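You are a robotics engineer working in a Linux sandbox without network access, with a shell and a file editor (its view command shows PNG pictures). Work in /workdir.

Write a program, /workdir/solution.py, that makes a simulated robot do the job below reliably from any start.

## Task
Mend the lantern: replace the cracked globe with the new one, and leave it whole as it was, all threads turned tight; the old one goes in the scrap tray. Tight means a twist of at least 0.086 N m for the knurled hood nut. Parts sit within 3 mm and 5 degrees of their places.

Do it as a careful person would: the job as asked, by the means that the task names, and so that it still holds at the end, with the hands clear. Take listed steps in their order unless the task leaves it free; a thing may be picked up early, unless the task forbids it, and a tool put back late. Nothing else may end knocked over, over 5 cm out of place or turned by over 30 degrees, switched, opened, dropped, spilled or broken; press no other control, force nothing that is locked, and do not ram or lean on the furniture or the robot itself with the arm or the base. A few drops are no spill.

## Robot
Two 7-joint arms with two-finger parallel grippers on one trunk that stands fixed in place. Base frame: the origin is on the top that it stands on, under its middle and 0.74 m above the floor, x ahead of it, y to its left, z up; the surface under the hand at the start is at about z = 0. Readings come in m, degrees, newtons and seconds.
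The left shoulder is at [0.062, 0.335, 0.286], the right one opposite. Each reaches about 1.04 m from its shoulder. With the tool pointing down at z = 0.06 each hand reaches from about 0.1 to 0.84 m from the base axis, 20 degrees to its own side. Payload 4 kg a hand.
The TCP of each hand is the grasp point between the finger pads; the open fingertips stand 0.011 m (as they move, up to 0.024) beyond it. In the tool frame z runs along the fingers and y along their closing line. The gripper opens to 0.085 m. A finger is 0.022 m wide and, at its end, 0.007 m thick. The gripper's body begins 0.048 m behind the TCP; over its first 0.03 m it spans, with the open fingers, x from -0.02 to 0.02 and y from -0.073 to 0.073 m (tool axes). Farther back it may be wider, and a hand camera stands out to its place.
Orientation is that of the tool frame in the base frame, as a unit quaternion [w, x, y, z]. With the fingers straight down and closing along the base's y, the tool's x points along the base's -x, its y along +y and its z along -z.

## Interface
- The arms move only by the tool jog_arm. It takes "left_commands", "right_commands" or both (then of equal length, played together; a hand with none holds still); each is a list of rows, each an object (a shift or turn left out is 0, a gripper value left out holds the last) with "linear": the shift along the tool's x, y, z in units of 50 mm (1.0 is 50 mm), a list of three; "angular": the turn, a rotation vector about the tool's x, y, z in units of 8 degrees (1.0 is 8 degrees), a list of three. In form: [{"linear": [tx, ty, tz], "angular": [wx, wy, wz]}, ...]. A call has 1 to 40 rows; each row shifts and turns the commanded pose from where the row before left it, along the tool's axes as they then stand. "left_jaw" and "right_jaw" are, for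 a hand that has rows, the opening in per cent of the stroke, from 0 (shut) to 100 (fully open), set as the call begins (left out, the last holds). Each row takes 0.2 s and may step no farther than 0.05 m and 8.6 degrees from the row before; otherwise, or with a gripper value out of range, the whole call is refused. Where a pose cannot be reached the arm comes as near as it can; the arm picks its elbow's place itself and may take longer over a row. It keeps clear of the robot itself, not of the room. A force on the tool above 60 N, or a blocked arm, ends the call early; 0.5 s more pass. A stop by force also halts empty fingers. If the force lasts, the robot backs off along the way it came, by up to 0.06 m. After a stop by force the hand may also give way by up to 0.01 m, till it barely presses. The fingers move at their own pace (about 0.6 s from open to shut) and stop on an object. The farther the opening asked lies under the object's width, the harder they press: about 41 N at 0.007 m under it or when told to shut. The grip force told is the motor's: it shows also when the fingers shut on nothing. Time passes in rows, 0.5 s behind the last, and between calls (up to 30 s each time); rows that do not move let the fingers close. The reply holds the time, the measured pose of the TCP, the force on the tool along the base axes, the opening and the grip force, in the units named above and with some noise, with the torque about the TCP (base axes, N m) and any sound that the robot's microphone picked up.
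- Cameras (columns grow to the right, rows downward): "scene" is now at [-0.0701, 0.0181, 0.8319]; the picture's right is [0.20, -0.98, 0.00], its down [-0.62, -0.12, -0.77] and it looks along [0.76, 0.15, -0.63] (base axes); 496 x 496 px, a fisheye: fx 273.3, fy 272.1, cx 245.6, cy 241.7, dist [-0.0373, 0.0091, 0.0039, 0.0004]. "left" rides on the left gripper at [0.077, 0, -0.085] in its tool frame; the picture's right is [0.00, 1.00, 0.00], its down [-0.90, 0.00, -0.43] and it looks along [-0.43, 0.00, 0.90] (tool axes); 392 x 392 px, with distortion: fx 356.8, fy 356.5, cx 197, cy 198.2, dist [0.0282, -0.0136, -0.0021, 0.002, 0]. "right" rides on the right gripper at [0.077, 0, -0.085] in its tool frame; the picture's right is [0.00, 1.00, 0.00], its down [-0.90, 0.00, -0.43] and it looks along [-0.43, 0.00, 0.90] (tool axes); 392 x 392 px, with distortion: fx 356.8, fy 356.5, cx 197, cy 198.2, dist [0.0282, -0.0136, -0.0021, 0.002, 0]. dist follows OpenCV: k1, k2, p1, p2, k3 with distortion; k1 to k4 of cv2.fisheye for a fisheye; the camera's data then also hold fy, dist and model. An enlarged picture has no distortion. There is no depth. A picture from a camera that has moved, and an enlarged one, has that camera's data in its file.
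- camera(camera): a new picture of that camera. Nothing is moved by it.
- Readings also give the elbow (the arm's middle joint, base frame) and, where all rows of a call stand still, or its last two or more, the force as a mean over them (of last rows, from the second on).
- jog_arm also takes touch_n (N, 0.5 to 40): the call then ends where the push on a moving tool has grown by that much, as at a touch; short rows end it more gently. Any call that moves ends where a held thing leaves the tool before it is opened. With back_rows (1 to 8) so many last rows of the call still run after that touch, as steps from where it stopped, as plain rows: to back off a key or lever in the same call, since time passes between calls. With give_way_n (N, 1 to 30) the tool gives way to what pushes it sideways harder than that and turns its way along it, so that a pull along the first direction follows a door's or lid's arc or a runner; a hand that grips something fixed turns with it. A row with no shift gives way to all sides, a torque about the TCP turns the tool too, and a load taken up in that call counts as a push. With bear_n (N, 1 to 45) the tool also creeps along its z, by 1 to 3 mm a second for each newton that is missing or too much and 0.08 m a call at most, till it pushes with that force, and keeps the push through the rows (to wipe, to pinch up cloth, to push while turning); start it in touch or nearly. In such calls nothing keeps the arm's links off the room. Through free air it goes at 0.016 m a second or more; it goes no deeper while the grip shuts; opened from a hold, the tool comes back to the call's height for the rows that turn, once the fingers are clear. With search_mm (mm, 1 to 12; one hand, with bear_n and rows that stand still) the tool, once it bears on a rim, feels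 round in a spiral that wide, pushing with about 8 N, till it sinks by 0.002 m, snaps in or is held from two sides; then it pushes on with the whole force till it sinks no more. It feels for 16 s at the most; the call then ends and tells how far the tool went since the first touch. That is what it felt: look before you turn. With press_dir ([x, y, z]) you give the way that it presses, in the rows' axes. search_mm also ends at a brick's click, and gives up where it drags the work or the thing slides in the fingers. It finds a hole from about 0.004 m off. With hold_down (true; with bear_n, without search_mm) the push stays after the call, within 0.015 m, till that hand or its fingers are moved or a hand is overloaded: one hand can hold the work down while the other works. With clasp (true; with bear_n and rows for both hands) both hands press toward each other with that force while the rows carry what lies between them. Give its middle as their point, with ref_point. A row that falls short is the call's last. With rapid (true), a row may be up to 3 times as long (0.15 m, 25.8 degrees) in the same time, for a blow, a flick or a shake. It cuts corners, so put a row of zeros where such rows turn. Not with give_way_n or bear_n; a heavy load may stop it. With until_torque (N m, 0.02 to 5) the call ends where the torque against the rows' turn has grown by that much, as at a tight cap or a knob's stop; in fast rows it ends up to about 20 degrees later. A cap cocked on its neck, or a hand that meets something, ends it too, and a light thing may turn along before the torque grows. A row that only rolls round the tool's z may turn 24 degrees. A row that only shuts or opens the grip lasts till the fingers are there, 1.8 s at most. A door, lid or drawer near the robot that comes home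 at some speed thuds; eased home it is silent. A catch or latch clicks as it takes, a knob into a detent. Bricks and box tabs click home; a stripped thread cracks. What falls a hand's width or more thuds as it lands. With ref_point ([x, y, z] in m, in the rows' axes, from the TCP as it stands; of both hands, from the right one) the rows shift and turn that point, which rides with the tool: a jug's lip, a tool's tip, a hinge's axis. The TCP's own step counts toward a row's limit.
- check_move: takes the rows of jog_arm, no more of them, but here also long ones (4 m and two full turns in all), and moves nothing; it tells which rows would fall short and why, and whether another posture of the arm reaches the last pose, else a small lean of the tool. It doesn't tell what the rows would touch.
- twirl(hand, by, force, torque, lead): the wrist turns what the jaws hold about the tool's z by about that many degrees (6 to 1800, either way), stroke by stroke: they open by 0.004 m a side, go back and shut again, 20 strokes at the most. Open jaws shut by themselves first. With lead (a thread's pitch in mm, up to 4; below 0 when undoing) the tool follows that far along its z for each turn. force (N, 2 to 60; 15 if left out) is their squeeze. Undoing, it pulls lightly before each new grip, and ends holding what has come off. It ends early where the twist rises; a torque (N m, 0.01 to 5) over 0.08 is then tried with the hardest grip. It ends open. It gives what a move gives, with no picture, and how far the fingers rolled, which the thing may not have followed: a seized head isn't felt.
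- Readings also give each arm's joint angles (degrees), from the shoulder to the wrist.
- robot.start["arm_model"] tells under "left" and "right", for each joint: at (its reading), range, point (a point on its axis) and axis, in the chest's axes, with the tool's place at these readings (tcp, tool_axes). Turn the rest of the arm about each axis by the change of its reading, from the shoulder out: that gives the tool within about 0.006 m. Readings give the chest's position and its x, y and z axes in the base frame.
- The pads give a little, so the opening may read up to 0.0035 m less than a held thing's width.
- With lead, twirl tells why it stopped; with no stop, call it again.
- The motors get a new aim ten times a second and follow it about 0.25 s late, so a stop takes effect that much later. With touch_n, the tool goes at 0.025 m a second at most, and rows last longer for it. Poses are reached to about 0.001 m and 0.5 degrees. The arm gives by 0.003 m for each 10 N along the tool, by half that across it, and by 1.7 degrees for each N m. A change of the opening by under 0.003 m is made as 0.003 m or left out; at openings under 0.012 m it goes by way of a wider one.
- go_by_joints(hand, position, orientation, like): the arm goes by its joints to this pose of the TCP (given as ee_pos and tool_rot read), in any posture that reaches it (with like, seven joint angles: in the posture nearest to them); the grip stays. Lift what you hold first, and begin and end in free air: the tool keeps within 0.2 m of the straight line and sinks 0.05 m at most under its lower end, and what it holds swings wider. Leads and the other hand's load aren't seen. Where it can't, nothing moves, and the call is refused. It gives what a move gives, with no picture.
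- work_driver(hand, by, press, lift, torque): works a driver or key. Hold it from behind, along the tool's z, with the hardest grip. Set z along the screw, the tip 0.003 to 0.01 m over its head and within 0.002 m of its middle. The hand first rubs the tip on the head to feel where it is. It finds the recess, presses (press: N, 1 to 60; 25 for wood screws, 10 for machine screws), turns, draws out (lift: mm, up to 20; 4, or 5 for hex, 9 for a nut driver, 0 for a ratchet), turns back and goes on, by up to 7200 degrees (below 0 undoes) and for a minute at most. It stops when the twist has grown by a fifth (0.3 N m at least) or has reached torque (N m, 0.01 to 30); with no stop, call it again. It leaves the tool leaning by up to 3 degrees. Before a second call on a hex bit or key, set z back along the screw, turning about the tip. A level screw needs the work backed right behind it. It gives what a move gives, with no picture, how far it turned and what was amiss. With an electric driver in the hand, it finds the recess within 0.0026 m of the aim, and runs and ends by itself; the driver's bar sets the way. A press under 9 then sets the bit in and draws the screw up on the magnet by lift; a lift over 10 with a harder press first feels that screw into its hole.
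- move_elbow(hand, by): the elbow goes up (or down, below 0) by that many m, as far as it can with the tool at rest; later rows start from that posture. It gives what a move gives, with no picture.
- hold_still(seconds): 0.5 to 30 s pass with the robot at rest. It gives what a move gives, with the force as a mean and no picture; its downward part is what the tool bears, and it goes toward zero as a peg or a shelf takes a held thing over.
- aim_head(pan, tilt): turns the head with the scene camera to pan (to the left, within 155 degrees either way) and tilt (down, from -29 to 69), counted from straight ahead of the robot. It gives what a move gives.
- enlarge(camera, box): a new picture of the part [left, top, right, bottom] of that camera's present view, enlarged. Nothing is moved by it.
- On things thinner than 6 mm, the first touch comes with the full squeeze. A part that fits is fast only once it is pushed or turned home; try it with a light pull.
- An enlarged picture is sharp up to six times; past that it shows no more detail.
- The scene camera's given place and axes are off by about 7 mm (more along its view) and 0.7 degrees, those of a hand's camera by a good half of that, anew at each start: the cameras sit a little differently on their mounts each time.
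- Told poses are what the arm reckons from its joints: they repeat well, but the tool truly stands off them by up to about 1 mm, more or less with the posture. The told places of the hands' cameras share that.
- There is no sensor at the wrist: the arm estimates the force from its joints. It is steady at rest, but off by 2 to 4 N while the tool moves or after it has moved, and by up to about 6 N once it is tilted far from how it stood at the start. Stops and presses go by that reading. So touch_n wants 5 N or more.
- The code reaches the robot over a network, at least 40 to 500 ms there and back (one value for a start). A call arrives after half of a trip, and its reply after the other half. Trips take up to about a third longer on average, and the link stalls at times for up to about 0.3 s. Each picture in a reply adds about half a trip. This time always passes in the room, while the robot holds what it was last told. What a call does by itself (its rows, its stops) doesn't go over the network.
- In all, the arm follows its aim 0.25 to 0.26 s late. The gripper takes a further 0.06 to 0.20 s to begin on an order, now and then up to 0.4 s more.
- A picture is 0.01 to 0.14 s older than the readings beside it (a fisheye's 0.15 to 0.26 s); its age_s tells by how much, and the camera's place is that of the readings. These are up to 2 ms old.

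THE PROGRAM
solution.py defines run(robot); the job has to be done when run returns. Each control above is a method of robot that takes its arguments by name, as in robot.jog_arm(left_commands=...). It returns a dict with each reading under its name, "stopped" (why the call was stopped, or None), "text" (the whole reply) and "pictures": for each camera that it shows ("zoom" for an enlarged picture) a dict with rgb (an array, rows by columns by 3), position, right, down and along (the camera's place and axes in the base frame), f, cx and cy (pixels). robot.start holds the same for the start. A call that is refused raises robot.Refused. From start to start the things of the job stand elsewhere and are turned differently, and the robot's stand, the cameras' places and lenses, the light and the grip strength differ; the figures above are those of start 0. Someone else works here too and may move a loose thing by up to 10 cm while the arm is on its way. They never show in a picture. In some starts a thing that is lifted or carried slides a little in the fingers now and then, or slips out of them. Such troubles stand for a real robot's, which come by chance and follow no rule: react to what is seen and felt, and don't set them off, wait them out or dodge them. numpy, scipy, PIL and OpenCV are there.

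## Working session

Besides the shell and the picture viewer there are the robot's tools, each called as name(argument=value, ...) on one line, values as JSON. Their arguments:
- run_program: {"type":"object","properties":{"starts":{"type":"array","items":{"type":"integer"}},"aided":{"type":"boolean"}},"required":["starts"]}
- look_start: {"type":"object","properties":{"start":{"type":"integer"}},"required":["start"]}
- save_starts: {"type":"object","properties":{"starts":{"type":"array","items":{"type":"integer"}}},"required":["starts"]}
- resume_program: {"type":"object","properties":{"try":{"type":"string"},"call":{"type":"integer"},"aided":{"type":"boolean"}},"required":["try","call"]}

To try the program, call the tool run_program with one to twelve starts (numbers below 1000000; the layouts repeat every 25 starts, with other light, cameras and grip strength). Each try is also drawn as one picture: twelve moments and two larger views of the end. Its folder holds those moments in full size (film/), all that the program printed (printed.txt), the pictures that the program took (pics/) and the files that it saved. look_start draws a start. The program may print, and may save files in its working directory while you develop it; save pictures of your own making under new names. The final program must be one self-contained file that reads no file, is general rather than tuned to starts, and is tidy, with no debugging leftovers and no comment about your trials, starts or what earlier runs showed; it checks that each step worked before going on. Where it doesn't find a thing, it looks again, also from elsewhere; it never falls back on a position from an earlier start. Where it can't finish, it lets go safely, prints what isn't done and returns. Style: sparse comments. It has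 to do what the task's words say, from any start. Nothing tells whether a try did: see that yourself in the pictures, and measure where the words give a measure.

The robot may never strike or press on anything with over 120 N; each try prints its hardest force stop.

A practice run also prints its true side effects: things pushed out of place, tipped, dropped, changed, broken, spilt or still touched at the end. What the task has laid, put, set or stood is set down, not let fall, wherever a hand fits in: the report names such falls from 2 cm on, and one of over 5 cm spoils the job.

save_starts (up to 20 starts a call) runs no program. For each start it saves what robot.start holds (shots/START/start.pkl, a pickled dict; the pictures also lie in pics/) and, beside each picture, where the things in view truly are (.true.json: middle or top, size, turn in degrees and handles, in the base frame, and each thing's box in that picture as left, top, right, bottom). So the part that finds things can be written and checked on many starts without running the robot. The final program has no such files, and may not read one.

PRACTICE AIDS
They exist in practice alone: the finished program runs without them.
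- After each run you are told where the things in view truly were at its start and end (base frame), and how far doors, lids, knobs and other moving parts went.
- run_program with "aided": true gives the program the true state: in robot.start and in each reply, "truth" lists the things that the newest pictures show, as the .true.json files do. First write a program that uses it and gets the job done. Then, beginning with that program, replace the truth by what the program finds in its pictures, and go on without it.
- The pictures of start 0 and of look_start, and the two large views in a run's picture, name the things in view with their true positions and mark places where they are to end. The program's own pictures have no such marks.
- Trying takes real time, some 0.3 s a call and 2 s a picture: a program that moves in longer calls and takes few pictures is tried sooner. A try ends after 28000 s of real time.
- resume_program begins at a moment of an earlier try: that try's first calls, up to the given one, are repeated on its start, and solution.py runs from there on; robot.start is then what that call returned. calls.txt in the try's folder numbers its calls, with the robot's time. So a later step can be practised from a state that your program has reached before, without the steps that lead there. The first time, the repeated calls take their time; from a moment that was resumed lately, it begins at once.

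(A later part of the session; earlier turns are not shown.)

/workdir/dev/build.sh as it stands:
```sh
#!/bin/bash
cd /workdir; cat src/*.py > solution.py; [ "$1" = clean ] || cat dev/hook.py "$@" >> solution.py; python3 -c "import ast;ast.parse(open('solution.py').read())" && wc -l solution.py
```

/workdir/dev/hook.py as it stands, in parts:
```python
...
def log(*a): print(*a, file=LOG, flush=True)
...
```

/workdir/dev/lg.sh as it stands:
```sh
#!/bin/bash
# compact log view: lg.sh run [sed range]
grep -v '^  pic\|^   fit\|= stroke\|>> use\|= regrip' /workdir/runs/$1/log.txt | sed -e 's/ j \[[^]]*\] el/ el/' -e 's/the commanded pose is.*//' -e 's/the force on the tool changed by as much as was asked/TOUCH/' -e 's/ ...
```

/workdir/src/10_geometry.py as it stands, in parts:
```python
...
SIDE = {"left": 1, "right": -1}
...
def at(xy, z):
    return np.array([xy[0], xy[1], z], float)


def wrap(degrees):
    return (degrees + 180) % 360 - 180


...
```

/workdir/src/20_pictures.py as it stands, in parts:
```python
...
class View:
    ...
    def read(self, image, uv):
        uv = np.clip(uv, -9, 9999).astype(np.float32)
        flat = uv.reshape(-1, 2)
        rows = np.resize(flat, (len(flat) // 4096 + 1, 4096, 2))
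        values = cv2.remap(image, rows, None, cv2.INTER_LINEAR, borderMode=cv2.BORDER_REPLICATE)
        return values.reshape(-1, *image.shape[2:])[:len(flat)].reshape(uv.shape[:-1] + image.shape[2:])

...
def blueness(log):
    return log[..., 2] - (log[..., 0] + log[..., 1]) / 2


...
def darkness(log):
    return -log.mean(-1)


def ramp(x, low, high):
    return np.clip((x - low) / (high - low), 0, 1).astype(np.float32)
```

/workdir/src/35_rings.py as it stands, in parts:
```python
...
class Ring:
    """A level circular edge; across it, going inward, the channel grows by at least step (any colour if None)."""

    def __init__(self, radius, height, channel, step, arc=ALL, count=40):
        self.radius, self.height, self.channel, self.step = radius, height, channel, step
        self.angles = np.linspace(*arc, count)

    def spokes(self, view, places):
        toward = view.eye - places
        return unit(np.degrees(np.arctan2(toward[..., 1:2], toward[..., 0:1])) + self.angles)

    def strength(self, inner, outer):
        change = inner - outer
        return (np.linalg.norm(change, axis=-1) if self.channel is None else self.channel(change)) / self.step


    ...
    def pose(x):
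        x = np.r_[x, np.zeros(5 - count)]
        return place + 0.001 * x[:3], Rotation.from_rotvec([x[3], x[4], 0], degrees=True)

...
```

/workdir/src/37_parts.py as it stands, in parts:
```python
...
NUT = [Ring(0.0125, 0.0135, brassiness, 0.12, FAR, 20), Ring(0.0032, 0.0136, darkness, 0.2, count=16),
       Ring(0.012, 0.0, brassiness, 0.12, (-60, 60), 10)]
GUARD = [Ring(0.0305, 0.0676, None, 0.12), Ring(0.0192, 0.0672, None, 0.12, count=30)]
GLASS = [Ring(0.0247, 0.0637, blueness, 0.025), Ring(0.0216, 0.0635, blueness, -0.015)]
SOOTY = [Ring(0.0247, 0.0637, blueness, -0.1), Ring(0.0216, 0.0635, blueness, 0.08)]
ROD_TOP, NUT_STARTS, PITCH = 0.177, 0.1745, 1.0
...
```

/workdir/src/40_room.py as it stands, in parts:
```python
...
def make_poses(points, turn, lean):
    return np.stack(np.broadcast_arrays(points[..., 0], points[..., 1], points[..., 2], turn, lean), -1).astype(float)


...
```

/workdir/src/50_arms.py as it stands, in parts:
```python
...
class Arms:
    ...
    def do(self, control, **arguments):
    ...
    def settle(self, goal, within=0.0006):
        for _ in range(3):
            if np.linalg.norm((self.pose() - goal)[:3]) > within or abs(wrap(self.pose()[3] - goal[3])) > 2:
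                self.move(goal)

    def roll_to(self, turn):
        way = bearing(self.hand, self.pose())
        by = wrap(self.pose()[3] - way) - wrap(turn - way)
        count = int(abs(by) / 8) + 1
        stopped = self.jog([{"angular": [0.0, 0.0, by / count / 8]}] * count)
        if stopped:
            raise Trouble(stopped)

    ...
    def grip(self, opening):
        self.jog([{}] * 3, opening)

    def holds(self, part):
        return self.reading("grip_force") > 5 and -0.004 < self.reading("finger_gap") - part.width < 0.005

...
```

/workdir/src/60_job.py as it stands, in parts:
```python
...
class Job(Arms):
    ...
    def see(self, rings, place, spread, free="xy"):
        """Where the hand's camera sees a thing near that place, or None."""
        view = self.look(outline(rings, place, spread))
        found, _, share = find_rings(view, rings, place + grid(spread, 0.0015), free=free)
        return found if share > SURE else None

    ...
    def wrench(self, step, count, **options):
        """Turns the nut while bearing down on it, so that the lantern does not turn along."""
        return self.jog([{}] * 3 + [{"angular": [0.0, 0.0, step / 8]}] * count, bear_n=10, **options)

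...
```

```bash
cd /workdir && cat dev/x_tight.py; sed -n 66,80p runs/021_start222/calls.txt | cut -c1-200; grep CAL runs/021_start222/log.txt; grep -n -B2 -A12 -m1 'twirl' runs/004_start0/printed.txt | cut -c1-200 | head -60
```

```text
def _run(robot):
    j=Job(robot); j.survey(); j.choose_fitter(); j.use(j.fitter); j.calibrate_camera()
    low,high=j.stroke(j.hand); nut=j.nut
    def peek(tag):
        t={x['name']:x for x in j.do('camera',camera=j.hand)['truth'] if 'yaw' in x and 'centre' in x}
        b,k=t.get('lantern burner'),t['knurled hood nut']
        log('   ##',tag,'burner',b and b['yaw'],b and b['centre'][:2],'hood',t['lantern hood']['yaw'],'nut',k['yaw'],k['centre'][2],'rel',b and wrap(k['yaw']-b['yaw']))
    def pressed(n,step,**o):
        a=j.pose()[3]; st=j.jog([{}]*3+[{"angular":[0.,0.,step/8]}]*n,bear_n=10,**o); peek('pressed %s went %.1f %s'%(o,wrap(a-j.pose()[3]),bool(st))); return st
    j.come_to(nut, make_poses(j.room.place_of(nut)+nut.grasp(0)*UP, low, 0)); peek('start')
    j.grip(nut.shut); pressed(8,-4); j.grip(0.04); j.regrip_nut(low)
    for _ in range(2):
        j.do("twirl",hand=j.hand,by=low-high+10,force=20,lead=-PITCH); peek('undone'); j.regrip_nut(low if _==0 else high)
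    for i in range(6):
        j.grip(nut.shut); st=pressed(37,4,until_torque=0.2)
        if st:
            st=pressed(8,2,until_torque=0.2)
            if st: break
        j.grip(0.04); j.regrip_nut(high)
    j.grip(0.04); peek('open'); j.regrip_nut(low)
    j.grip(nut.shut); pressed(12,-4); j.grip(0.04); j.regrip_nut(low)
    j.do("twirl",hand=j.hand,by=-100,force=20,lead=-PITCH); peek('undone'); j.regrip_nut(high)
    j.do("twirl",hand=j.hand,by=high-low-10,force=20,lead=PITCH,torque=0.07); peek('twirled'); j.regrip_nut(high)
    j.grip(nut.shut); pressed(20,2,until_torque=0.15); pressed(20,2,until_torque=0.15); j.grip(0.04); peek('open')
66 229.7 s jog_arm
67 243.2 s twirl
68 250.3 s jog_arm
69 250.7 s enlarge
70 252.0 s jog_arm
71 266.0 s twirl
72 273.1 s jog_arm
73 273.4 s enlarge
74 274.7 s jog_arm
75 276.5 s jog_arm
76 298.8 s twirl
77 305.6 s jog_arm
78 306.0 s enlarge
79 307.5 s jog_arm
80 308.6 s jog_arm
   CAL ([0.6811, -0.1229, 0.0], [0.5632, -0.9448, -4.0026, -0.1997, -0.0236, 0.0018], 0.0001)
```

```bash
cd /workdir && grep -m3 '>> use' runs/021_start222/log.txt; python3 - <<'E'
import re
p='/workdir/src/35_rings.py'; s=open(p).read()
s=s.replace('''        change = inner - outer
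        return (np.linalg.norm(change, axis=-1) if self.channel is None else self.channel(change)) / self.step
''','''        return self.channel((inner - outer) / self.step)
''').replace("the channel grows by at least step (any colour if None).","the channel changes by at least step.")
open(p,'w').write(s)
p='/workdir/src/20_pictures.py'; s=open(p).read()
s=s.replace('''def ramp(''','''def sootiness(log):
    """Brown, or white where it glints."""
    return np.maximum(-blueness(log), -darkness(log) / 3)


def contrast(log):
    return np.linalg.norm(log, axis=-1)


def ramp(''')
open(p,'w').write(s)
p='/workdir/src/37_parts.py'; s=open(p).read()
s=s.replace("GUARD = [Ring(0.0305, 0.0676, None, 0.12), Ring(0.0192, 0.0672, None, 0.12, count=30)]","GUARD = [Ring(0.0305, 0.0682, contrast, 0.12), Ring(0.0192, 0.0682, contrast, 0.12, count=30)]")
s=s.replace("SOOTY = [Ring(0.0247, 0.0637, blueness, -0.1), Ring(0.0216, 0.0635, blueness, 0.08)]","SOOTY = [Ring(0.0243, 0.0641, sootiness, 0.1), Ring(0.0219, 0.0641, sootiness, -0.08)]")
open(p,'w').write(s)
E
cat > dev/x_jam.py <<'E'
class Wrap:
    def __init__(s, robot):
        s.r=robot; pics={h: robot.camera(camera=h)['pictures'][h] for h in SIDE}
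        s.start={**robot.hold_still(seconds=0.5),'pictures':pics}
    def __getattr__(s,n): return getattr(s.r,n)
def _run(robot):
    j=Job(Wrap(robot)); j.hand=j.fitter='right'; j.mounts['right']=np.array([0.5632,-0.9448,-4.0026,-0.1997,-0.0236,0.0018]); j.burner.place=np.array([0.6811,-0.1229,0]); nut=j.nut
    low=j.pose()[3]; high=low+250
    def peek(tag):
        t={x['name']:x for x in j.do('camera',camera=j.hand)['truth'] if 'yaw' in x and 'centre' in x}
        b,k=t.get('lantern burner'),t['knurled hood nut']
        log('   ##',tag,'burner',b and b['yaw'],b and b['centre'],'nut',k['yaw'],k['centre'],k['tilt'],k.get('foot_top_z'),'rel',b and wrap(k['yaw']-b['yaw']))
    def twirl(by,**o):
        r=j.do("twirl",hand=j.hand,by=by,**{'force':20,'lead':np.sign(by)*PITCH,**o}); log(r['text'][:700] if 0 else [l for l in r['text'].split('\n') if not l.startswith(('left','right','chest','head'))]); peek('twirl %s %s'%(by,o)); return j.holds(nut)
    def back(turn=low):
        j.roll_to(turn); f=j.see(NUT,at(j.pose(),0.173),0.005,'xyz'); j.settle(make_poses(at(f,f[2]+0.028),turn,0))
    peek('start')
    EXPERIMENT(j,nut,low,high,peek,twirl,back)
E
cat > dev/x_jam1.py <<'E'
def EXPERIMENT(j,nut,low,high,peek,twirl,back):
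    if twirl(-60): return
    back()
    j.grip(nut.shut); peek('gripped')
    for _ in range(2):
        j.wrench(-4,8); peek('wrenched')
    j.grip(0.04); peek('open'); back()
    if twirl(-60): return
    back(low+100)
    j.grip(nut.shut); j.wrench(4,15); peek('forward'); j.grip(0.04); back()
    if twirl(-200): return
E
dev/build.sh dev/x_jam.py dev/x_jam1.py
```

```text
>> use (right)
>> use (right)
>> use (right)
1363 solution.py
```

resume_program(try="021_start222", call=75, aided=true)

```text
start 222: the program ran to its end; ended at 366 s after 41 calls; force stops 0; side effects: gl nut is still touched; picture: runs/022_start222/film.png
truly, at the start (base frame, m): lantern burner middle [0.681, -0.123, 0.089], turned -158.0 degrees; new globe middle [0.858, -0.113, 0.033], turned 124.0 degrees; globe guard middle [0.681, -0.123, 0.11], turned -158.0 degrees; lantern hood middle [0.681, -0.123, 0.155], turned -158.0 degrees; knurled hood nut middle [0.681, -0.123, 0.175], turned -158.0 degrees; cracked globe middle [0.681, -0.123, 0.109], turned -158.0 degrees; scrap tray top [0.516, 0.056, 0.004], turned 25.0 degrees; lantern leaflet middle [0.338, -0.181, 0.133], turned 171.0 degrees
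truly, at the end (base frame, m): lantern burner middle [0.684, -0.123, 0.089], turned -57.0 degrees; new globe middle [0.858, -0.113, 0.033], turned 124.0 degrees; globe guard middle [0.684, -0.123, 0.11], turned -57.0 degrees; lantern hood middle [0.684, -0.123, 0.155], turned -57.0 degrees; knurled hood nut middle [0.684, -0.123, 0.186], turned 117.0 degrees; cracked globe middle [0.684, -0.123, 0.109], turned -58.0 degrees; scrap tray top [0.516, 0.056, 0.004], turned 25.0 degrees; scrap tray middle [0.516, 0.056, 0.013], turned 25.0 degrees; lantern leaflet middle [0.338, -0.181, 0.133], turned 171.0 degrees; starch caddy lid middle [1.063, 0.041, 0.094], turned to -0.0 degrees (shut 0.0, open 105.0); starch caddy middle [1.06, 0.04, 0.045], turned 103.0 degrees
truly, parts that move: starch caddy lid turns from 0 (shut) to 105 (open) degrees: -0 at the start, -0 to -0 on the way, -0 at the end
```

```bash
cd /workdir && dev/lg.sh 022_start222 1,100 260 | grep -v TRUE
```

```text
   ## start burner -158.0 [.682 -.123 .089] nut -129.0 [.682 -.123 .181] 0 [.174 .187] rel 29.0
295.0 twirl 0 ((by -60)) [.6817 -.1218 .2023] [-46.7 .1] F [1.6 -2.0 -.4] Tz 0.02 g 0.0384 0.0 el 0.02 ['rolled: -60.0' 'strokes: 2']
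['time: 295.0' 'rolled: -60.0' 'strokes: 2']
   ## twirl -60 {} burner -102.0 [.682 -.122 .089] nut -71.0 [.682 -.122 .181] 0 [.175 .188] rel 31.0
298.0 j8  [.6822 -.1218 .2031] [-106.3 -.0] F [-0.1 -.1 .2] Tz -0.06 g 0.0384 0.1 el 0.03 
  = see (NUT [.6822 -.1218 .173] .005 xyz) -> [.6822 -.1224 .174]
299.8 j1  [.6825 -.1226 .2004] [-105.6 .1] F [2.9 .4 1.3] Tz -0.05 g 0.0381 0.1 el 0.03 
300.9 j1  [.6817 -.1224 .2031] [-105.6 .1] F [.8 1.4 -.1] Tz 0.02 g 0.0381 0.0 el 0.03 
301.9 j1  [.6818 -.1224 .2016] [-106.1 -.0] F [1.9 1.2 .5] Tz 0.08 g 0.0381 0.1 el 0.03 
303.8 j3 ((right_jaw 17.65)) [.682 -.1225 .2017] [-106.1 .1] F [.4 .4 -.1] Tz 0.05 g 0.0262 38.8 el 0.03 
   ## gripped burner -102.0 [.682 -.122 .089] nut -72.0 [.682 -.122 .181] 0 [.174 .188] rel 30.0
307.4 j11 ((bear_n 10)) [.682 -.1219 .1989] [-74.7 -.3] F [-0.4 1.2 8.7] Tz -0.42 g 0.0269 38.7 el 0.02 
   ## wrenched burner -102.0 [.682 -.122 .089] nut -71.0 [.682 -.122 .181] 0 [.174 .187] rel 31.0
311.0 j11 ((bear_n 10)) [.6828 -.1222 .1964] [-43.1 .2] F [.5 .3 8.6] Tz -0.53 g 0.0253 35.4 el 0.01 
   ## wrenched burner -99.0 [.683 -.122 .089] nut -68.0 [.683 -.122 .181] 0 [.174 .187] rel 31.0
313.8 j3 ((right_jaw 47.06)) [.6828 -.1222 .1964] [-43.1 .2] F [1.2 .5 .5] Tz -0.04 g 0.0403 0.1 el 0.01 
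   ## open burner -99.0 [.683 -.122 .089] nut -68.0 [.683 -.122 .181] 0 [.175 .188] rel 31.0
316.8 j8  [.682 -.1223 .1899] [-105.0 -.2] F [.7 -.5 -.7] Tz 0.04 g 0.0403 0.0 el 0.04 
  = see (NUT [.682 -.1223 .173] .005 xyz) -> [.6834 -.1222 .174]
318.5 j1  [.6839 -.1225 .2014] [-105.7 -.0] F [1.5 .8 .5] Tz -0.02 g 0.0403 0.1 el 0.03 
319.7 j1  [.6833 -.1219 .2027] [-106.1 .4] F [.7 -.4 -.6] Tz -0.06 g 0.0403 0.1 el 0.03 
320.8 j1  [.6834 -.1227 .2019] [-105.6 -.2] F [1.3 .0 -1.3] Tz -0.05 g 0.0403 0.1 el 0.03 
335.2 twirl 0 ((by -60)) [.6834 -.122 .202] [-46.7 .1] F [2.0 .8 1.4] Tz 0.0 g 0.0403 0.1 el 0.01 ['rolled: -60.0' 'strokes: 2']
['time: 335.2' 'rolled: -60.0' 'strokes: 2']
   ## twirl -60 {} burner -57.0 [.684 -.123 .089] nut -26.0 [.684 -.123 .181] 0 [.175 .188] rel 31.0
337.8 j6  [.6833 -.1222 .2019] [-5.6 .1] F [1.5 .0 .4] Tz 0.07 g 0.0403 0.0 el 0.00 
  = see (NUT [.6833 -.1222 .173] .005 xyz) -> [.6838 -.1233 .1744]
339.5 j1  [.683 -.1235 .2029] [-5.8 .1] F [2.3 2.2 -.3] Tz 0.1 g 0.0403 0.1 el 0.00 
340.6 j1  [.6841 -.1233 .2018] [-5.8 .1] F [-0.1 .4 1.5] Tz 0.08 g 0.04 0.0 el 0.00 
341.6 j1  [.6844 -.1236 .203] [-5.8 -.3] F [1.6 1.0 -.1] Tz 0.09 g 0.0403 0.1 el 0.00 
343.5 j3 ((right_jaw 17.65)) [.6843 -.1235 .203] [-5.8 -.5] F [1.8 .4 .2] Tz 0.09 g 0.0253 34.5 el 0.00 
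348.0 j18 ((bear_n 10)) [.684 -.124 .2026] [-66.1 -.3] F [-0.6 -1.6 11.0] Tz 0.12 g 0.025 34.6 el 0.02 
   ## forward burner -57.0 [.684 -.123 .089] nut -88.0 [.684 -.123 .181] 0 [.174 .187] rel -31.0
350.6 j3 ((right_jaw 47.06)) [.684 -.124 .2025] [-66.1 -.3] F [2.1 .9 .5] Tz 0.09 g 0.04 0.0 el 0.02 
352.4 j5  [.6839 -.1229 .1951] [-105.8 -.1] F [.1 .6 .6] Tz -0.07 g 0.04 0.0 el 0.03 
  = see (NUT [.6839 -.1229 .173] .005 xyz) -> [.6838 -.1233 .1736]
354.1 j1  [.6841 -.1239 .2013] [-105.7 -.1] F [.4 .3 -2.4] Tz -0.03 g 0.04 0.1 el 0.03 
355.1 j1  [.6839 -.1228 .2015] [-105.7 .3] F [.4 -.7 -.8] Tz -0.14 g 0.04 0.0 el 0.03 
365.5 twirl 0 ((by -200)) [.6835 -.1232 .2064] [94.1 -.4] F [1.6 .7 -.8] Tz -0.03 g 0.0253 38.3 el 0.03 ['rolled: -200.0' 'strokes: 2' 'stopped: it has come off its thread and is still held']
['time: 365.5' 'rolled: -200.0' 'strokes: 2' 'stopped: it has come off its thread and is still held']
   ## twirl -200 {} burner -57.0 [.684 -.123 .089] nut 117.0 [.684 -.123 .186] 1 [.179 .192] rel 174.0
```

```bash
cd /workdir && for r in 208:268 208:471 211:163; do n=${r%:*}; l=${r#*:}; echo "== $r"; sed -n "$((l-14)),$((l+26))p" runs/021_start$n/log.txt | grep -v '^  pic\|^   fit\|>> use' | sed -e 's/ j \[[^]]*\] el/ el/' -e 's/, / /g' | cut -c1-190; done
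```

```text
== 208:268
  = see (SOOTY [0.6826 0.055 0.076] 0.006 xy) -> [0.6824 0.0548 0.076]
377.8 jog_a 23 ((touch_n 6)) [0.6838 0.0548 0.1351] [-24.3 6.0] F [-0.3 -0.6 1.3] Tz 0.23 g 0.0848 0.0 el 0.01 
  = feel ([0.6824 0.0548 0.136 -24.2997 6.0] 0.005) -> -0.0009
  = see (SOOTY [0.6824 0.0548 0.076] 0.005) -> None
379.4 jog_a 1  [0.6827 0.0549 0.1367] [-24.3 6.1] F [-0.6 -0.7 1.7] Tz 0.23 g 0.0848 0.1 el 0.01 
380.4 jog_a 1  [0.6819 0.0548 0.1355] [-24.3 6.1] F [-0.6 0.2 0.0] Tz 0.19 g 0.0848 0.1 el 0.01 
381.4 jog_a 1  [0.6825 0.0551 0.1366] [-24.3 6.1] F [-0.5 -0.3 -0.2] Tz 0.18 g 0.0848 0.0 el 0.01 
383.7 jog_a 3 ((left_jaw 52.94)) [0.6826 0.0551 0.1367] [-24.2 6.3] F [-0.8 -1.1 0.2] Tz 0.17 g 0.0508 20.5 el 0.02 
385.4 jog_a 10  [0.6824 0.0546 0.1905] [-24.3 6.2] F [-1.0 -0.1 -0.4] Tz -0.12 g 0.0449 0.1 el 0.01 ['stopped in row 5 (left hand): the held thing left the tool; the commanded pose is now th
>> back_off ()
387.0 jog_a 3 ((left_jaw 70.59)) [0.6823 0.0545 0.1901] [-24.3 6.1] F [-1.1 -0.9 -0.3] Tz -0.03 g 0.0609 0.0 el 0.01 
389.0 jog_a 6  [0.6762 0.0575 0.2549] [-24.3 6.1] F [0.0 -0.7 0.5] Tz 0.06 g 0.0609 0.1 el 0.01 
!! trying again: stopped in row 5 (left hand): the held thing left the tool; the commanded pose is now the measured one
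>> bring (cracked globe tray)
>> search (cracked globe)
  = stroke (left [0.6636 0.0636 0.24]) -> (-149.2826 100.7174)
390.2 jog_a 1  [0.6633 0.0641 0.2403] [-24.2 0.3] F [-0.6 0.5 -0.6] Tz 0.06 g 0.0609 0.0 el 0.01 
   TRUE O[0.683 0.056 0.109] y-169.0 t0
  = see (BASE [0.6826 0.055 0.0] 0.015) -> [0.6826 0.0549 0.0]
  = inspect (cracked globe) -> True
   TRAY 0.80 [0.2329 -0.0148 0.0] 0
  = route (cracked globe tray) -> (left 6 tray [0.2329 -0.0148 0.004])
>> pick (cracked globe left 6)
394.6 jog_a 2 ((left_jaw 100.0)) [0.6829 0.0548 0.2486] [-24.3 5.8] F [-1.3 -0.7 0.7] Tz -0.05 g 0.0852 0.0 el 0.01 
  = see (BASE [0.6826 0.0549 0.0] 0.015) -> [0.6827 0.0553 0.0]
  = see (SOOTY [0.6827 0.0553 0.076] 0.006 xy) -> [0.6831 0.0563 0.076]
396.6 jog_a 1  [0.683 0.0557 0.2486] [-24.3 6.3] F [-0.1 -0.6 0.9] Tz -0.03 g 0.0852 0.0 el 0.01 
402.1 jog_a 23 ((touch_n 6)) [0.6834 0.0565 0.1355] [-24.3 5.8] F [-2.0 -1.0 0.7] Tz -0.04 g 0.0852 0.0 el 0.01 
== 208:471
556.3 jog_a 1  [0.4867 0.1085 0.1097] [-28.0 5.9] F [-0.9 -0.9 -0.3] Tz -0.06 g 0.068 0.1 el 0.02 
560.1 jog_a 15 ((touch_n 6)) [0.4931 0.105 0.0393] [-28.2 6.2] F [-1.4 -0.3 -1.6] Tz 0.16 g 0.068 0.0 el 0.02 
  = feel ([0.4928 0.1054 0.04 -28.0331 6.0] 0.005) -> -0.0007
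  = see (HOOD [0.4928 0.1054 0.0] 0.005) -> [0.4926 0.1061 0.0]
561.6 jog_a 1  [0.4926 0.1063 0.0406] [-28.0 6.4] F [-0.8 0.6 -0.5] Tz 0.1 g 0.068 0.1 el 0.02 
562.6 jog_a 1  [0.4929 0.1066 0.0398] [-28.2 5.8] F [0.0 0.4 -0.1] Tz 0.07 g 0.068 0.1 el 0.02 
563.6 jog_a 1  [0.4916 0.1058 0.04] [-27.7 5.6] F [0.0 -1.3 -0.3] Tz 0.16 g 0.068 0.0 el 0.02 
565.6 jog_a 3 ((left_jaw 23.53)) [0.4924 0.1057 0.04] [-27.7 5.6] F [-0.7 -1.4 -0.3] Tz 0.16 g 0.0332 41.6 el 0.02 
567.0 jog_a 5  [0.492 0.1063 0.0801] [-27.8 5.8] F [-1.2 -0.3 -0.9] Tz 0.07 g 0.0196 0.1 el 0.02 ['stopped in row 5 (left hand): the held thing left the tool; the commanded pose is now the m
>> back_off ()
568.9 jog_a 3 ((left_jaw 70.59)) [0.4921 0.1062 0.0801] [-27.7 5.8] F [-1.1 -0.4 -1.0] Tz 0.08 g 0.0597 0.2 el 0.02 
570.7 jog_a 5  [0.4866 0.109 0.1405] [-27.7 5.9] F [0.2 -2.7 -1.2] Tz -0.03 g 0.0597 0.1 el 0.02 
!! trying again: stopped in row 5 (left hand): the held thing left the tool; the commanded pose is now the measured one
>> bring (hood lantern)
>> search (hood)
574.4 jog_a 14  [0.4922 0.107 0.2693] [-118.2 0.2] F [-0.5 -1.2 -0.7] Tz 0.05 g 0.0597 0.0 el 0.07 
   TRUE H[0.493 0.115 0.014] y-175.0 t0
  = confirm (hood View [0.492 0.1138 0.0]) -> True
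  = route (hood lantern) -> (left 6 lantern [0.6828 0.0553 0.142])
>> pick (hood left 6)
579.7 jog_a 16 ((left_jaw 80.0)) [0.4862 0.1171 0.1089] [-27.3 6.0] F [-1.3 -1.6 -0.3] Tz 0.16 g 0.0689 0.1 el 0.02 
  = see (HOOD [0.4925 0.1141 0.0] 0.035) -> [0.4924 0.1147 0.0]
581.3 jog_a 1  [0.4861 0.1183 0.1104] [-27.3 6.1] F [-1.9 -0.2 -0.9] Tz 0.13 g 0.0689 0.0 el 0.02 
585.1 jog_a 15 ((touch_n 6)) [0.4934 0.114 0.0404] [-26.9 6.2] F [-1.2 -0.4 -0.2] Tz -0.04 g 0.0683 0.1 el 0.02 
  = feel ([0.4924 0.1147 0.04 -27.1657 6.0] 0.005) -> 0.0003
  = see (HOOD [0.4924 0.1147 0.0] 0.005) -> [0.4921 0.1149 0.0]
586.6 jog_a 1  [0.4922 0.1151 0.0393] [-27.3 5.7] F [-0.4 -0.1 0.8] Tz -0.11 g 0.0683 0.1 el 0.02 
587.6 jog_a 1  [0.4924 0.1151 0.0403] [-26.8 6.2] F [-0.9 -1.2 0.9] Tz -0.13 g 0.0683 0.0 el 0.02 
589.5 jog_a 3 ((left_jaw 23.53)) [0.4924 0.115 0.0402] [-26.8 6.2] F [-0.8 -1.1 0.9] Tz -0.12 g 0.0332 41.4 el 0.02 
591.3 jog_a 5  [0.4917 0.1149 0.091] [-26.9 5.8] F [-0.3 -1.5 -0.9] Tz -0.12 g 0.0332 41.4 el 0.02 
== 211:163
   TRUE K[0.233 0.302 0.181] y122.0 t0
  = see (NUT [0.2339 0.3028 0.1749] 0.005 xyz) -> [0.2339 0.3023 0.1745]
261.4 jog_a 1  [0.2338 0.3017 0.2017] [-49.8 0.1] F [0.1 -0.8 -2.3] Tz 0.0 g 0.038 0.0 el 0.02 
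262.3 jog_a 1  [0.2337 0.3027 0.2038] [-50.2 0.0] F [0.1 -0.9 0.2] Tz 0.05 g 0.038 0.1 el 0.02 
263.2 jog_a 1  [0.2342 0.3025 0.202] [-50.2 0.0] F [-0.2 -1.9 -0.3] Tz 0.07 g 0.038 0.1 el 0.02 
  = regrip_nut (-50.0429) -> False
273.3 twirl 0 ((hand right) (by -195.0) (force 20) (lead -1.0)) [0.2335 0.3023 0.2068] [144.9 0.1] F [0.7 -0.7 -1.9] Tz -0.03 g 0.0267 40.1 el 0.04 ['fingers rolled: -195.0' 'strokes: 2' 'st
274.3 jog_a 2  [0.2337 0.3018 0.2206] [144.9 0.1] F [-1.1 -1.2 -0.5] Tz 0.0 g 0.0267 39.5 el 0.04 
>> put (nut table [0.3182 0.1443 0.0])
277.3 jog_a 12  [0.3186 0.1447 0.1279] [144.8 0.1] F [0.0 -0.1 -0.1] Tz -0.02 g 0.0 30.8 el 0.07 ['heard: thud' 'stopped in row 11 (right hand): the held thing left the tool; the commanded p
>> back_off ()
278.9 jog_a 3 ((right_jaw 70.59)) [0.3187 0.1445 0.1276] [144.8 0.1] F [-0.1 -0.1 -0.1] Tz 0.0 g 0.0604 0.1 el 0.07 
280.0 jog_a 2  [0.3183 0.1446 0.1407] [144.8 0.1] F [-1.2 -1.5 -1.1] Tz 0.1 g 0.0604 0.2 el 0.07 
!! trying again: stopped in row 11 (right hand): the held thing left the tool; the commanded pose is now the measured one
>> bring (nut table)
>> search (nut)
285.8 jog_a 25  [0.3179 0.1448 0.2691] [-28.2 0.2] F [-0.1 -1.0 -1.5] Tz 0.02 g 0.0604 0.1 el 0.03 
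   TRUE K[0.315 0.136 0.007] y-68.0 t0; F[0.581 -0.037 0.133] y-86.0 t0
  = confirm (nut View [0.3161 0.1372 0.0]) -> True
>> bring (hood table)
  = route (hood table) -> (right 0 table [0.1382 0.1412 0.0])
>> pick (hood right 0)
288.9 jog_a 6 ((right_jaw 80.0)) [0.2329 0.3029 0.2282] [-28.0 -0.0] F [0.0 -0.6 -0.7] Tz -0.12 g 0.068 0.1 el 0.02 
  = see (BASE [0.2334 0.303 0.0] 0.015) -> [0.2334 0.3032 0.0]
  = see (HOOD [0.2334 0.3032 0.142] 0.006 xy) -> [0.2337 0.3032 0.142]
290.4 jog_a 1  [0.2345 0.3035 0.2294] [-28.5 -0.3] F [-0.9 -0.6 -0.5] Tz -0.08 g 0.0683 0.0 el 0.02 
293.1 jog_a 10 ((touch_n 6)) [0.2332 0.3025 0.1817] [-28.4 -0.2] F [-0.4 -0.8 -0.7] Tz 0.07 g 0.068 0.0 el 0.02 
  = feel ([0.2337 0.3032 0.182 -28.2383 0.0] 0.005) -> -0.0003
  = see (HOOD [0.2337 0.3032 0.142] 0.005) -> [0.2336 0.3032 0.142]
```

```bash
cd /workdir && for n in 212 221; do echo "== $n"; l=$(grep -n '>> fasten' runs/021_start$n/log.txt | head -1 | cut -d: -f1); tail -n +$l runs/021_start$n/log.txt | grep -v '^  pic\|^   fit\|>> use\|jog_a 1  \|= regrip\|= stroke' | sed -e 's/ j \[[^]]*\] el/ el/' -e 's/, / /g' -e 's/(hand [a-z]*) //' -e 's/(force 20) (lead 1.0) //' -e 's/the commanded pose is.*//'| cut -c1-230 | tail -n +28 | grep -v 'jog_a [23][0-9]  '; done
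```

```text
== 212
612.1 twirl 0 ((by 240.0) (torque 0.06)) [0.682 0.1437 0.2003] [-132.2 -0.2] F [1.2 0.0 0.3] Tz 0.08 g 0.0409 0.0 el 0.04 ['fingers rolled: 240.0' 'strokes: 2']
   TRUE K[0.682 0.145 0.179] y-95.0 t0
  = see (NUT [0.6815 0.1429 0.1718] 0.005 xyz) -> [0.6822 0.1444 0.1724]
633.5 twirl 0 ((by 240.0) (torque 0.06)) [0.6823 0.1442 0.2002] [-131.7 -0.0] F [1.0 0.8 0.2] Tz -0.04 g 0.038 0.1 el 0.04 ['fingers rolled: 240.0' 'strokes: 2']
   TRUE K[0.682 0.145 0.178] y25.0 t0
  = see (NUT [0.6826 0.1444 0.1717] 0.005 xyz) -> [0.682 0.1444 0.1716]
652.8 twirl 0 ((by 240.0) (torque 0.06)) [0.6817 0.1435 0.199] [-132.0 -0.3] F [1.4 0.9 0.2] Tz 0.0 g 0.0409 0.0 el 0.05 ['fingers rolled: 240.0' 'strokes: 2']
   TRUE G[0.683 0.144 0.11] y-139.0 t0; K[0.682 0.145 0.178] y146.0 t0
  = see (NUT [0.6812 0.1432 0.1714] 0.005 xyz) -> [0.682 0.1443 0.171]
674.0 twirl 0 ((by 240.0) (torque 0.06)) [0.6822 0.1441 0.198] [-132.0 0.2] F [0.6 -0.2 -0.7] Tz -0.1 g 0.0409 0.0 el 0.05 ['fingers rolled: 240.0' 'strokes: 2']
   TRUE K[0.682 0.145 0.177] y-94.0 t0
  = see (NUT [0.6826 0.1436 0.17] 0.005 xyz) -> [0.6818 0.1444 0.1704]
695.4 twirl 0 ((by 240.0) (torque 0.06)) [0.6825 0.1444 0.198] [-132.2 0.3] F [-0.2 -0.1 -1.0] Tz -0.12 g 0.038 0.1 el 0.05 ['fingers rolled: 240.0' 'strokes: 2']
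   TRUE K[0.682 0.145 0.176] y25.0 t0
  = see (NUT [0.6829 0.1441 0.1699] 0.005 xyz) -> [0.6821 0.1443 0.1695]
705.8 jog_a 3 ((left_jaw 17.65)) [0.6821 0.1445 0.198] [107.6 0.1] F [1.1 -0.1 -0.4] Tz -0.13 g 0.0268 35.2 el 0.04 
712.1 jog_a 19 ((bear_n 10) (until_torque 0.25)) [0.6823 0.1441 0.1957] [75.7 0.0] F [-4.7 0.9 11.2] Tz 0.04 g 0.0252 31.5 el 0.03 
714.1 jog_a 3 ((left_jaw 45.88)) [0.6823 0.1441 0.1956] [75.7 -0.1] F [-0.3 0.5 -0.5] Tz 0.03 g 0.0392 0.0 el 0.03 
  = tighten () -> False
715.9 jog_a 5  [0.6819 0.1448 0.1869] [108.2 0.4] F [0.8 0.3 -0.8] Tz -0.03 g 0.0392 0.1 el 0.04 
   TRUE K[0.682 0.145 0.176] y9.0 t0
  = see (NUT [0.6819 0.1448 0.1589] 0.005 xyz) -> None
>> back_off ()
718.1 jog_a 3 ((left_jaw 70.59)) [0.6819 0.145 0.1869] [108.0 0.4] F [0.6 0.3 -0.7] Tz -0.02 g 0.0605 0.0 el 0.04 
720.1 jog_a 6  [0.6819 0.1447 0.2548] [108.0 0.4] F [0.7 1.1 -1.1] Tz -0.04 g 0.0605 0.0 el 0.03 
!! trying again: the nut is not between the fingers
>> fasten ()
>> bring (nut lantern)
>> search (nut)
724.4 jog_a 17  [0.6823 0.1441 0.2396] [-17.2 0.3] F [-0.2 0.2 1.3] Tz -0.1 g 0.0605 0.0 el 0.00 
  = see (BASE [0.682 0.1443 0.0] 0.015) -> [0.6817 0.1438 0.0]
  = inspect (nut) -> True
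730.1 jog_a 18 ((left_jaw 70.59)) [0.6819 0.144 0.2205] [108.1 -0.1] F [0.8 0.8 0.0] Tz -0.07 g 0.0605 0.1 el 0.03 
  = see (BASE [0.6817 0.1438 0.0] 0.015) -> [0.682 0.144 0.0]
  = see (NUT [0.682 0.144 0.168] 0.006 xyz) -> [0.6821 0.1444 0.1701]
733.0 jog_a 5 ((touch_n 6)) [0.682 0.1448 0.1971] [108.0 -0.0] F [0.2 1.1 0.7] Tz -0.06 g 0.0605 0.1 el 0.04 
  = feel ([0.6821 0.1444 0.1981 107.8537 0.0] 0.005) -> -0.001
  = see (NUT [0.6821 0.1444 0.1701] 0.005) -> [0.6818 0.1448 0.1701]
745.5 twirl 0 ((by 240.0) (torque 0.06)) [0.6814 0.1435 0.1976] [-132.4 -0.1] F [0.5 -0.8 0.7] Tz -0.03 g 0.0403 0.2 el 0.05 ['fingers rolled: 240.0' 'strokes: 2']
   TRUE K[0.682 0.145 0.176] y127.0 t0
  = see (NUT [0.6808 0.1436 0.1699] 0.005 xyz) -> [0.6819 0.1444 0.1692]
756.0 jog_a 3 ((left_jaw 17.65)) [0.682 0.1441 0.1975] [107.6 0.2] F [0.8 0.0 -1.1] Tz -0.02 g 0.0252 33.1 el 0.04 
761.2 jog_a 19 ((bear_n 10) (until_torque 0.25)) [0.6823 0.1442 0.1968] [75.3 -0.1] F [-4.9 1.4 11.3] Tz 0.01 g 0.0248 34.1 el 0.03 
763.5 jog_a 3 ((left_jaw 45.88)) [0.6822 0.1443 0.1968] [75.4 -0.1] F [-0.9 -0.3 -0.7] Tz 0.0 g 0.0392 0.1 el 0.03 
  = tighten () -> False
765.3 jog_a 5  [0.6817 0.1444 0.1872] [108.0 -0.2] F [0.2 -0.9 0.2] Tz 0.0 g 0.0392 0.0 el 0.04 
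   TRUE K[0.682 0.145 0.176] y98.0 t0
  = see (NUT [0.6817 0.1444 0.1592] 0.005 xyz) -> [0.6822 0.1436 0.168]
786.5 twirl 0 ((by 240.0) (torque 0.06)) [0.6822 0.144 0.1954] [-24.2 0.1] F [0.8 -0.4 0.3] Tz -0.06 g 0.04 0.1 el 0.01 ['fingers rolled: 177.0' 'strokes: 3' 'stopped: the twist at the wrist rose to the torque asked for']
790.7 jog_a 17  [0.6826 0.144 0.1954] [108.1 -0.3] F [1.3 0.2 0.6] Tz -0.07 g 0.04 0.1 el 0.04 
   TRUE K[0.682 0.145 0.175] y-100.0 t0
  = see (NUT [0.6826 0.144 0.1674] 0.005 xyz) -> [0.6822 0.1442 0.1681]
796.1 jog_a 3 ((left_jaw 17.65)) [0.6822 0.1444 0.1969] [107.8 -0.3] F [2.4 0.7 -0.4] Tz -0.23 g 0.0256 33.8 el 0.04 
798.9 jog_a 19 ((bear_n 10) (until_torque 0.25)) [0.682 0.1441 0.1962] [102.0 -0.4] F [2.2 1.4 0.5] Tz -0.03 g 0.0248 31.9 el 0.04 ['stopped in row 7 (left hand): the torque grew by the amount asked; 
803.6 jog_a 19 ((bear_n 10) (until_torque 0.25)) [0.6821 0.1441 0.1958] [87.2 -0.4] F [0.4 0.7 0.8] Tz -0.06 g 0.0252 32.4 el 0.03 ['stopped in row 12 (left hand): the torque grew by the amount asked; 
805.4 jog_a 19 ((bear_n 10) (until_torque 0.25)) [0.682 0.1441 0.1957] [86.4 -0.4] F [-1.1 -0.2 0.8] Tz -0.2 g 0.0252 31.9 el 0.03 ['stopped in row 5 (left hand): the torque grew by the amount asked; 
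807.3 jog_a 19 ((bear_n 10) (until_torque 0.25)) [0.6818 0.1442 0.1955] [86.1 -0.4] F [-0.7 -1.3 0.2] Tz -0.1 g 0.0252 31.9 el 0.03 ['stopped in row 5 (left hand): the torque grew by the amount asked; 
  = tighten () -> True
>> back_off ()
809.1 jog_a 3 ((left_jaw 70.59)) [0.6818 0.1441 0.1955] [86.1 -0.4] F [-0.9 -1.7 0.0] Tz -0.01 g 0.0605 0.0 el 0.03 
810.9 jog_a 5  [0.6816 0.1453 0.2557] [86.1 -0.4] F [0.7 -0.2 -0.2] Tz -0.04 g 0.0605 0.1 el 0.02 
>> check_scrap ()
814.9 jog_a 15  [0.4118 0.1718 0.4199] [-24.9 -0.1] F [0.7 0.4 -0.7] Tz 0.0 g 0.0605 0.1 el 0.01 
817.9 go_by 0 ((hand left)) [0.3595 0.2827 0.8411] [-9.7 60.1] F [-1.0 0.7 -1.1] Tz 0.33 g 0.0605 0.0 el 0.00 
   TRUE B[0.682 0.145 0.089] y-142.0 t0; G[0.683 0.144 0.11] y-138.0 t0; H[0.682 0.144 0.155] y-141.0 t0; K[0.682 0.145 0.175] y-116.0 t0
   TRAY 0.78 [0.1727 -0.0173 0.0] 0
  = confirm (cracked globe View [0.1743 -0.0181 0.004]) -> True
>> bring (cracked globe tray)
== 221
   TRUE K[0.393 -0.091 0.179] y92.0 t0
  = see (NUT [0.3934 -0.0934 0.1741] 0.005 xyz) -> [0.3919 -0.0913 0.1735]
542.6 twirl 0 ((by 240.0) (torque 0.06)) [0.3931 -0.0925 0.2005] [-78.8 0.0] F [1.7 0.8 1.1] Tz -0.19 g 0.0381 0.0 el 0.02 ['fingers rolled: 240.0' 'strokes: 2']
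   TRUE K[0.393 -0.091 0.178] y-147.0 t0
  = see (NUT [0.3929 -0.0933 0.1728] 0.005 xyz) -> [0.3919 -0.0912 0.1727]
563.1 twirl 0 ((by 240.0) (torque 0.06)) [0.3932 -0.0931 0.2009] [-78.8 -0.1] F [0.6 0.9 0.6] Tz -0.12 g 0.0408 0.1 el 0.02 ['fingers rolled: 240.0' 'strokes: 2']
   TRUE K[0.393 -0.091 0.178] y-27.0 t0
  = see (NUT [0.3927 -0.0934 0.173] 0.005 xyz) -> [0.3918 -0.0914 0.1722]
581.8 twirl 0 ((by 240.0) (torque 0.06)) [0.3931 -0.0925 0.1995] [-78.9 -0.1] F [1.5 1.3 0.2] Tz -0.07 g 0.0403 0.1 el 0.02 ['fingers rolled: 240.0' 'strokes: 2']
   TRUE K[0.393 -0.091 0.177] y92.0 t0
  = see (NUT [0.3934 -0.0928 0.1714] 0.005 xyz) -> [0.3916 -0.0911 0.1718]
600.6 twirl 0 ((by 240.0) (torque 0.06)) [0.3933 -0.0932 0.1998] [-78.8 -0.1] F [2.3 1.2 1.0] Tz -0.02 g 0.0381 0.0 el 0.02 ['fingers rolled: 240.0' 'strokes: 2']
   TRUE K[0.393 -0.091 0.176] y-147.0 t0
  = see (NUT [0.3932 -0.0933 0.1713] 0.005 xyz) -> [0.3919 -0.0913 0.1707]
619.3 twirl 0 ((by 240.0) (torque 0.06)) [0.3932 -0.0929 0.1984] [-78.7 -0.2] F [1.0 1.9 0.9] Tz 0.01 g 0.0408 0.1 el 0.02 ['fingers rolled: 240.0' 'strokes: 2']
   TRUE K[0.393 -0.091 0.176] y-26.0 t0
  = see (NUT [0.393 -0.0929 0.1703] 0.005 xyz) -> [0.3916 -0.0912 0.1707]
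638.1 twirl 0 ((by 240.0) (torque 0.06)) [0.3932 -0.0929 0.1978] [-78.7 0.1] F [1.6 2.0 -0.1] Tz -0.07 g 0.0403 0.0 el 0.02 ['fingers rolled: 240.0' 'strokes: 2']
   TRUE B[0.393 -0.092 0.089] y22.0 t0; K[0.393 -0.092 0.175] y93.0 t0
  = see (NUT [0.3929 -0.0932 0.1703] 0.005 xyz) -> [0.3916 -0.0915 0.1698]
648.5 jog_a 3 ((right_jaw 17.65)) [0.3917 -0.0911 0.1974] [161.1 0.3] F [1.6 1.3 1.6] Tz -0.1 g 0.0253 40.9 el 0.10 
652.5 jog_a 19 ((bear_n 10) (until_torque 0.25)) [0.3917 -0.0909 0.1973] [147.8 0.0] F [0.8 2.0 2.3] Tz -0.06 g 0.0253 40.9 el 0.09 ['stopped in row 11 (right hand): the torque grew by the amount asked; 
656.4 jog_a 19 ((bear_n 10) (until_torque 0.25)) [0.3919 -0.0906 0.1972] [135.2 -0.0] F [1.4 1.6 0.8] Tz -0.11 g 0.0248 41.1 el 0.08 ['stopped in row 10 (right hand): the torque grew by the amount asked; 
658.1 jog_a 19 ((bear_n 10) (until_torque 0.25)) [0.3919 -0.0906 0.1971] [133.8 -0.2] F [1.4 2.0 0.3] Tz -0.31 g 0.0248 41.1 el 0.08 ['stopped in row 6 (right hand): the torque grew by the amount asked; 
659.8 jog_a 19 ((bear_n 10) (until_torque 0.25)) [0.3918 -0.0906 0.197] [133.0 -0.4] F [1.2 0.2 1.6] Tz -0.29 g 0.0248 40.4 el 0.08 ['stopped in row 6 (right hand): the torque grew by the amount asked; 
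  = tighten () -> True
>> back_off ()
661.4 jog_a 3 ((right_jaw 70.59)) [0.3918 -0.0906 0.1969] [133.5 -0.4] F [1.6 0.2 1.2] Tz -0.1 g 0.06 0.1 el 0.08 
663.1 jog_a 5  [0.3915 -0.0899 0.2558] [133.0 -0.4] F [1.8 1.3 1.6] Tz -0.12 g 0.06 0.0 el 0.07 
>> check_scrap ()
666.8 jog_a 15  [0.4106 -0.1722 0.42] [25.1 0.4] F [1.7 1.0 0.8] Tz -0.25 g 0.06 0.1 el 0.02 
669.7 go_by 0 ((hand right)) [0.3601 -0.2824 0.841] [9.9 59.9] F [1.5 0.7 4.9] Tz -0.08 g 0.06 0.1 el 0.00 
   TRUE N[0.393 -0.091 0.109] y-51.0 t0; H[0.392 -0.091 0.155] y21.0 t0; K[0.393 -0.092 0.175] y66.0 t0
   TRAY 0.57 [0.717 0.0087 0.0] 0
  = confirm (cracked globe View [0.7132 0.0098 0.004]) -> True
>> bring (cracked globe tray)
```

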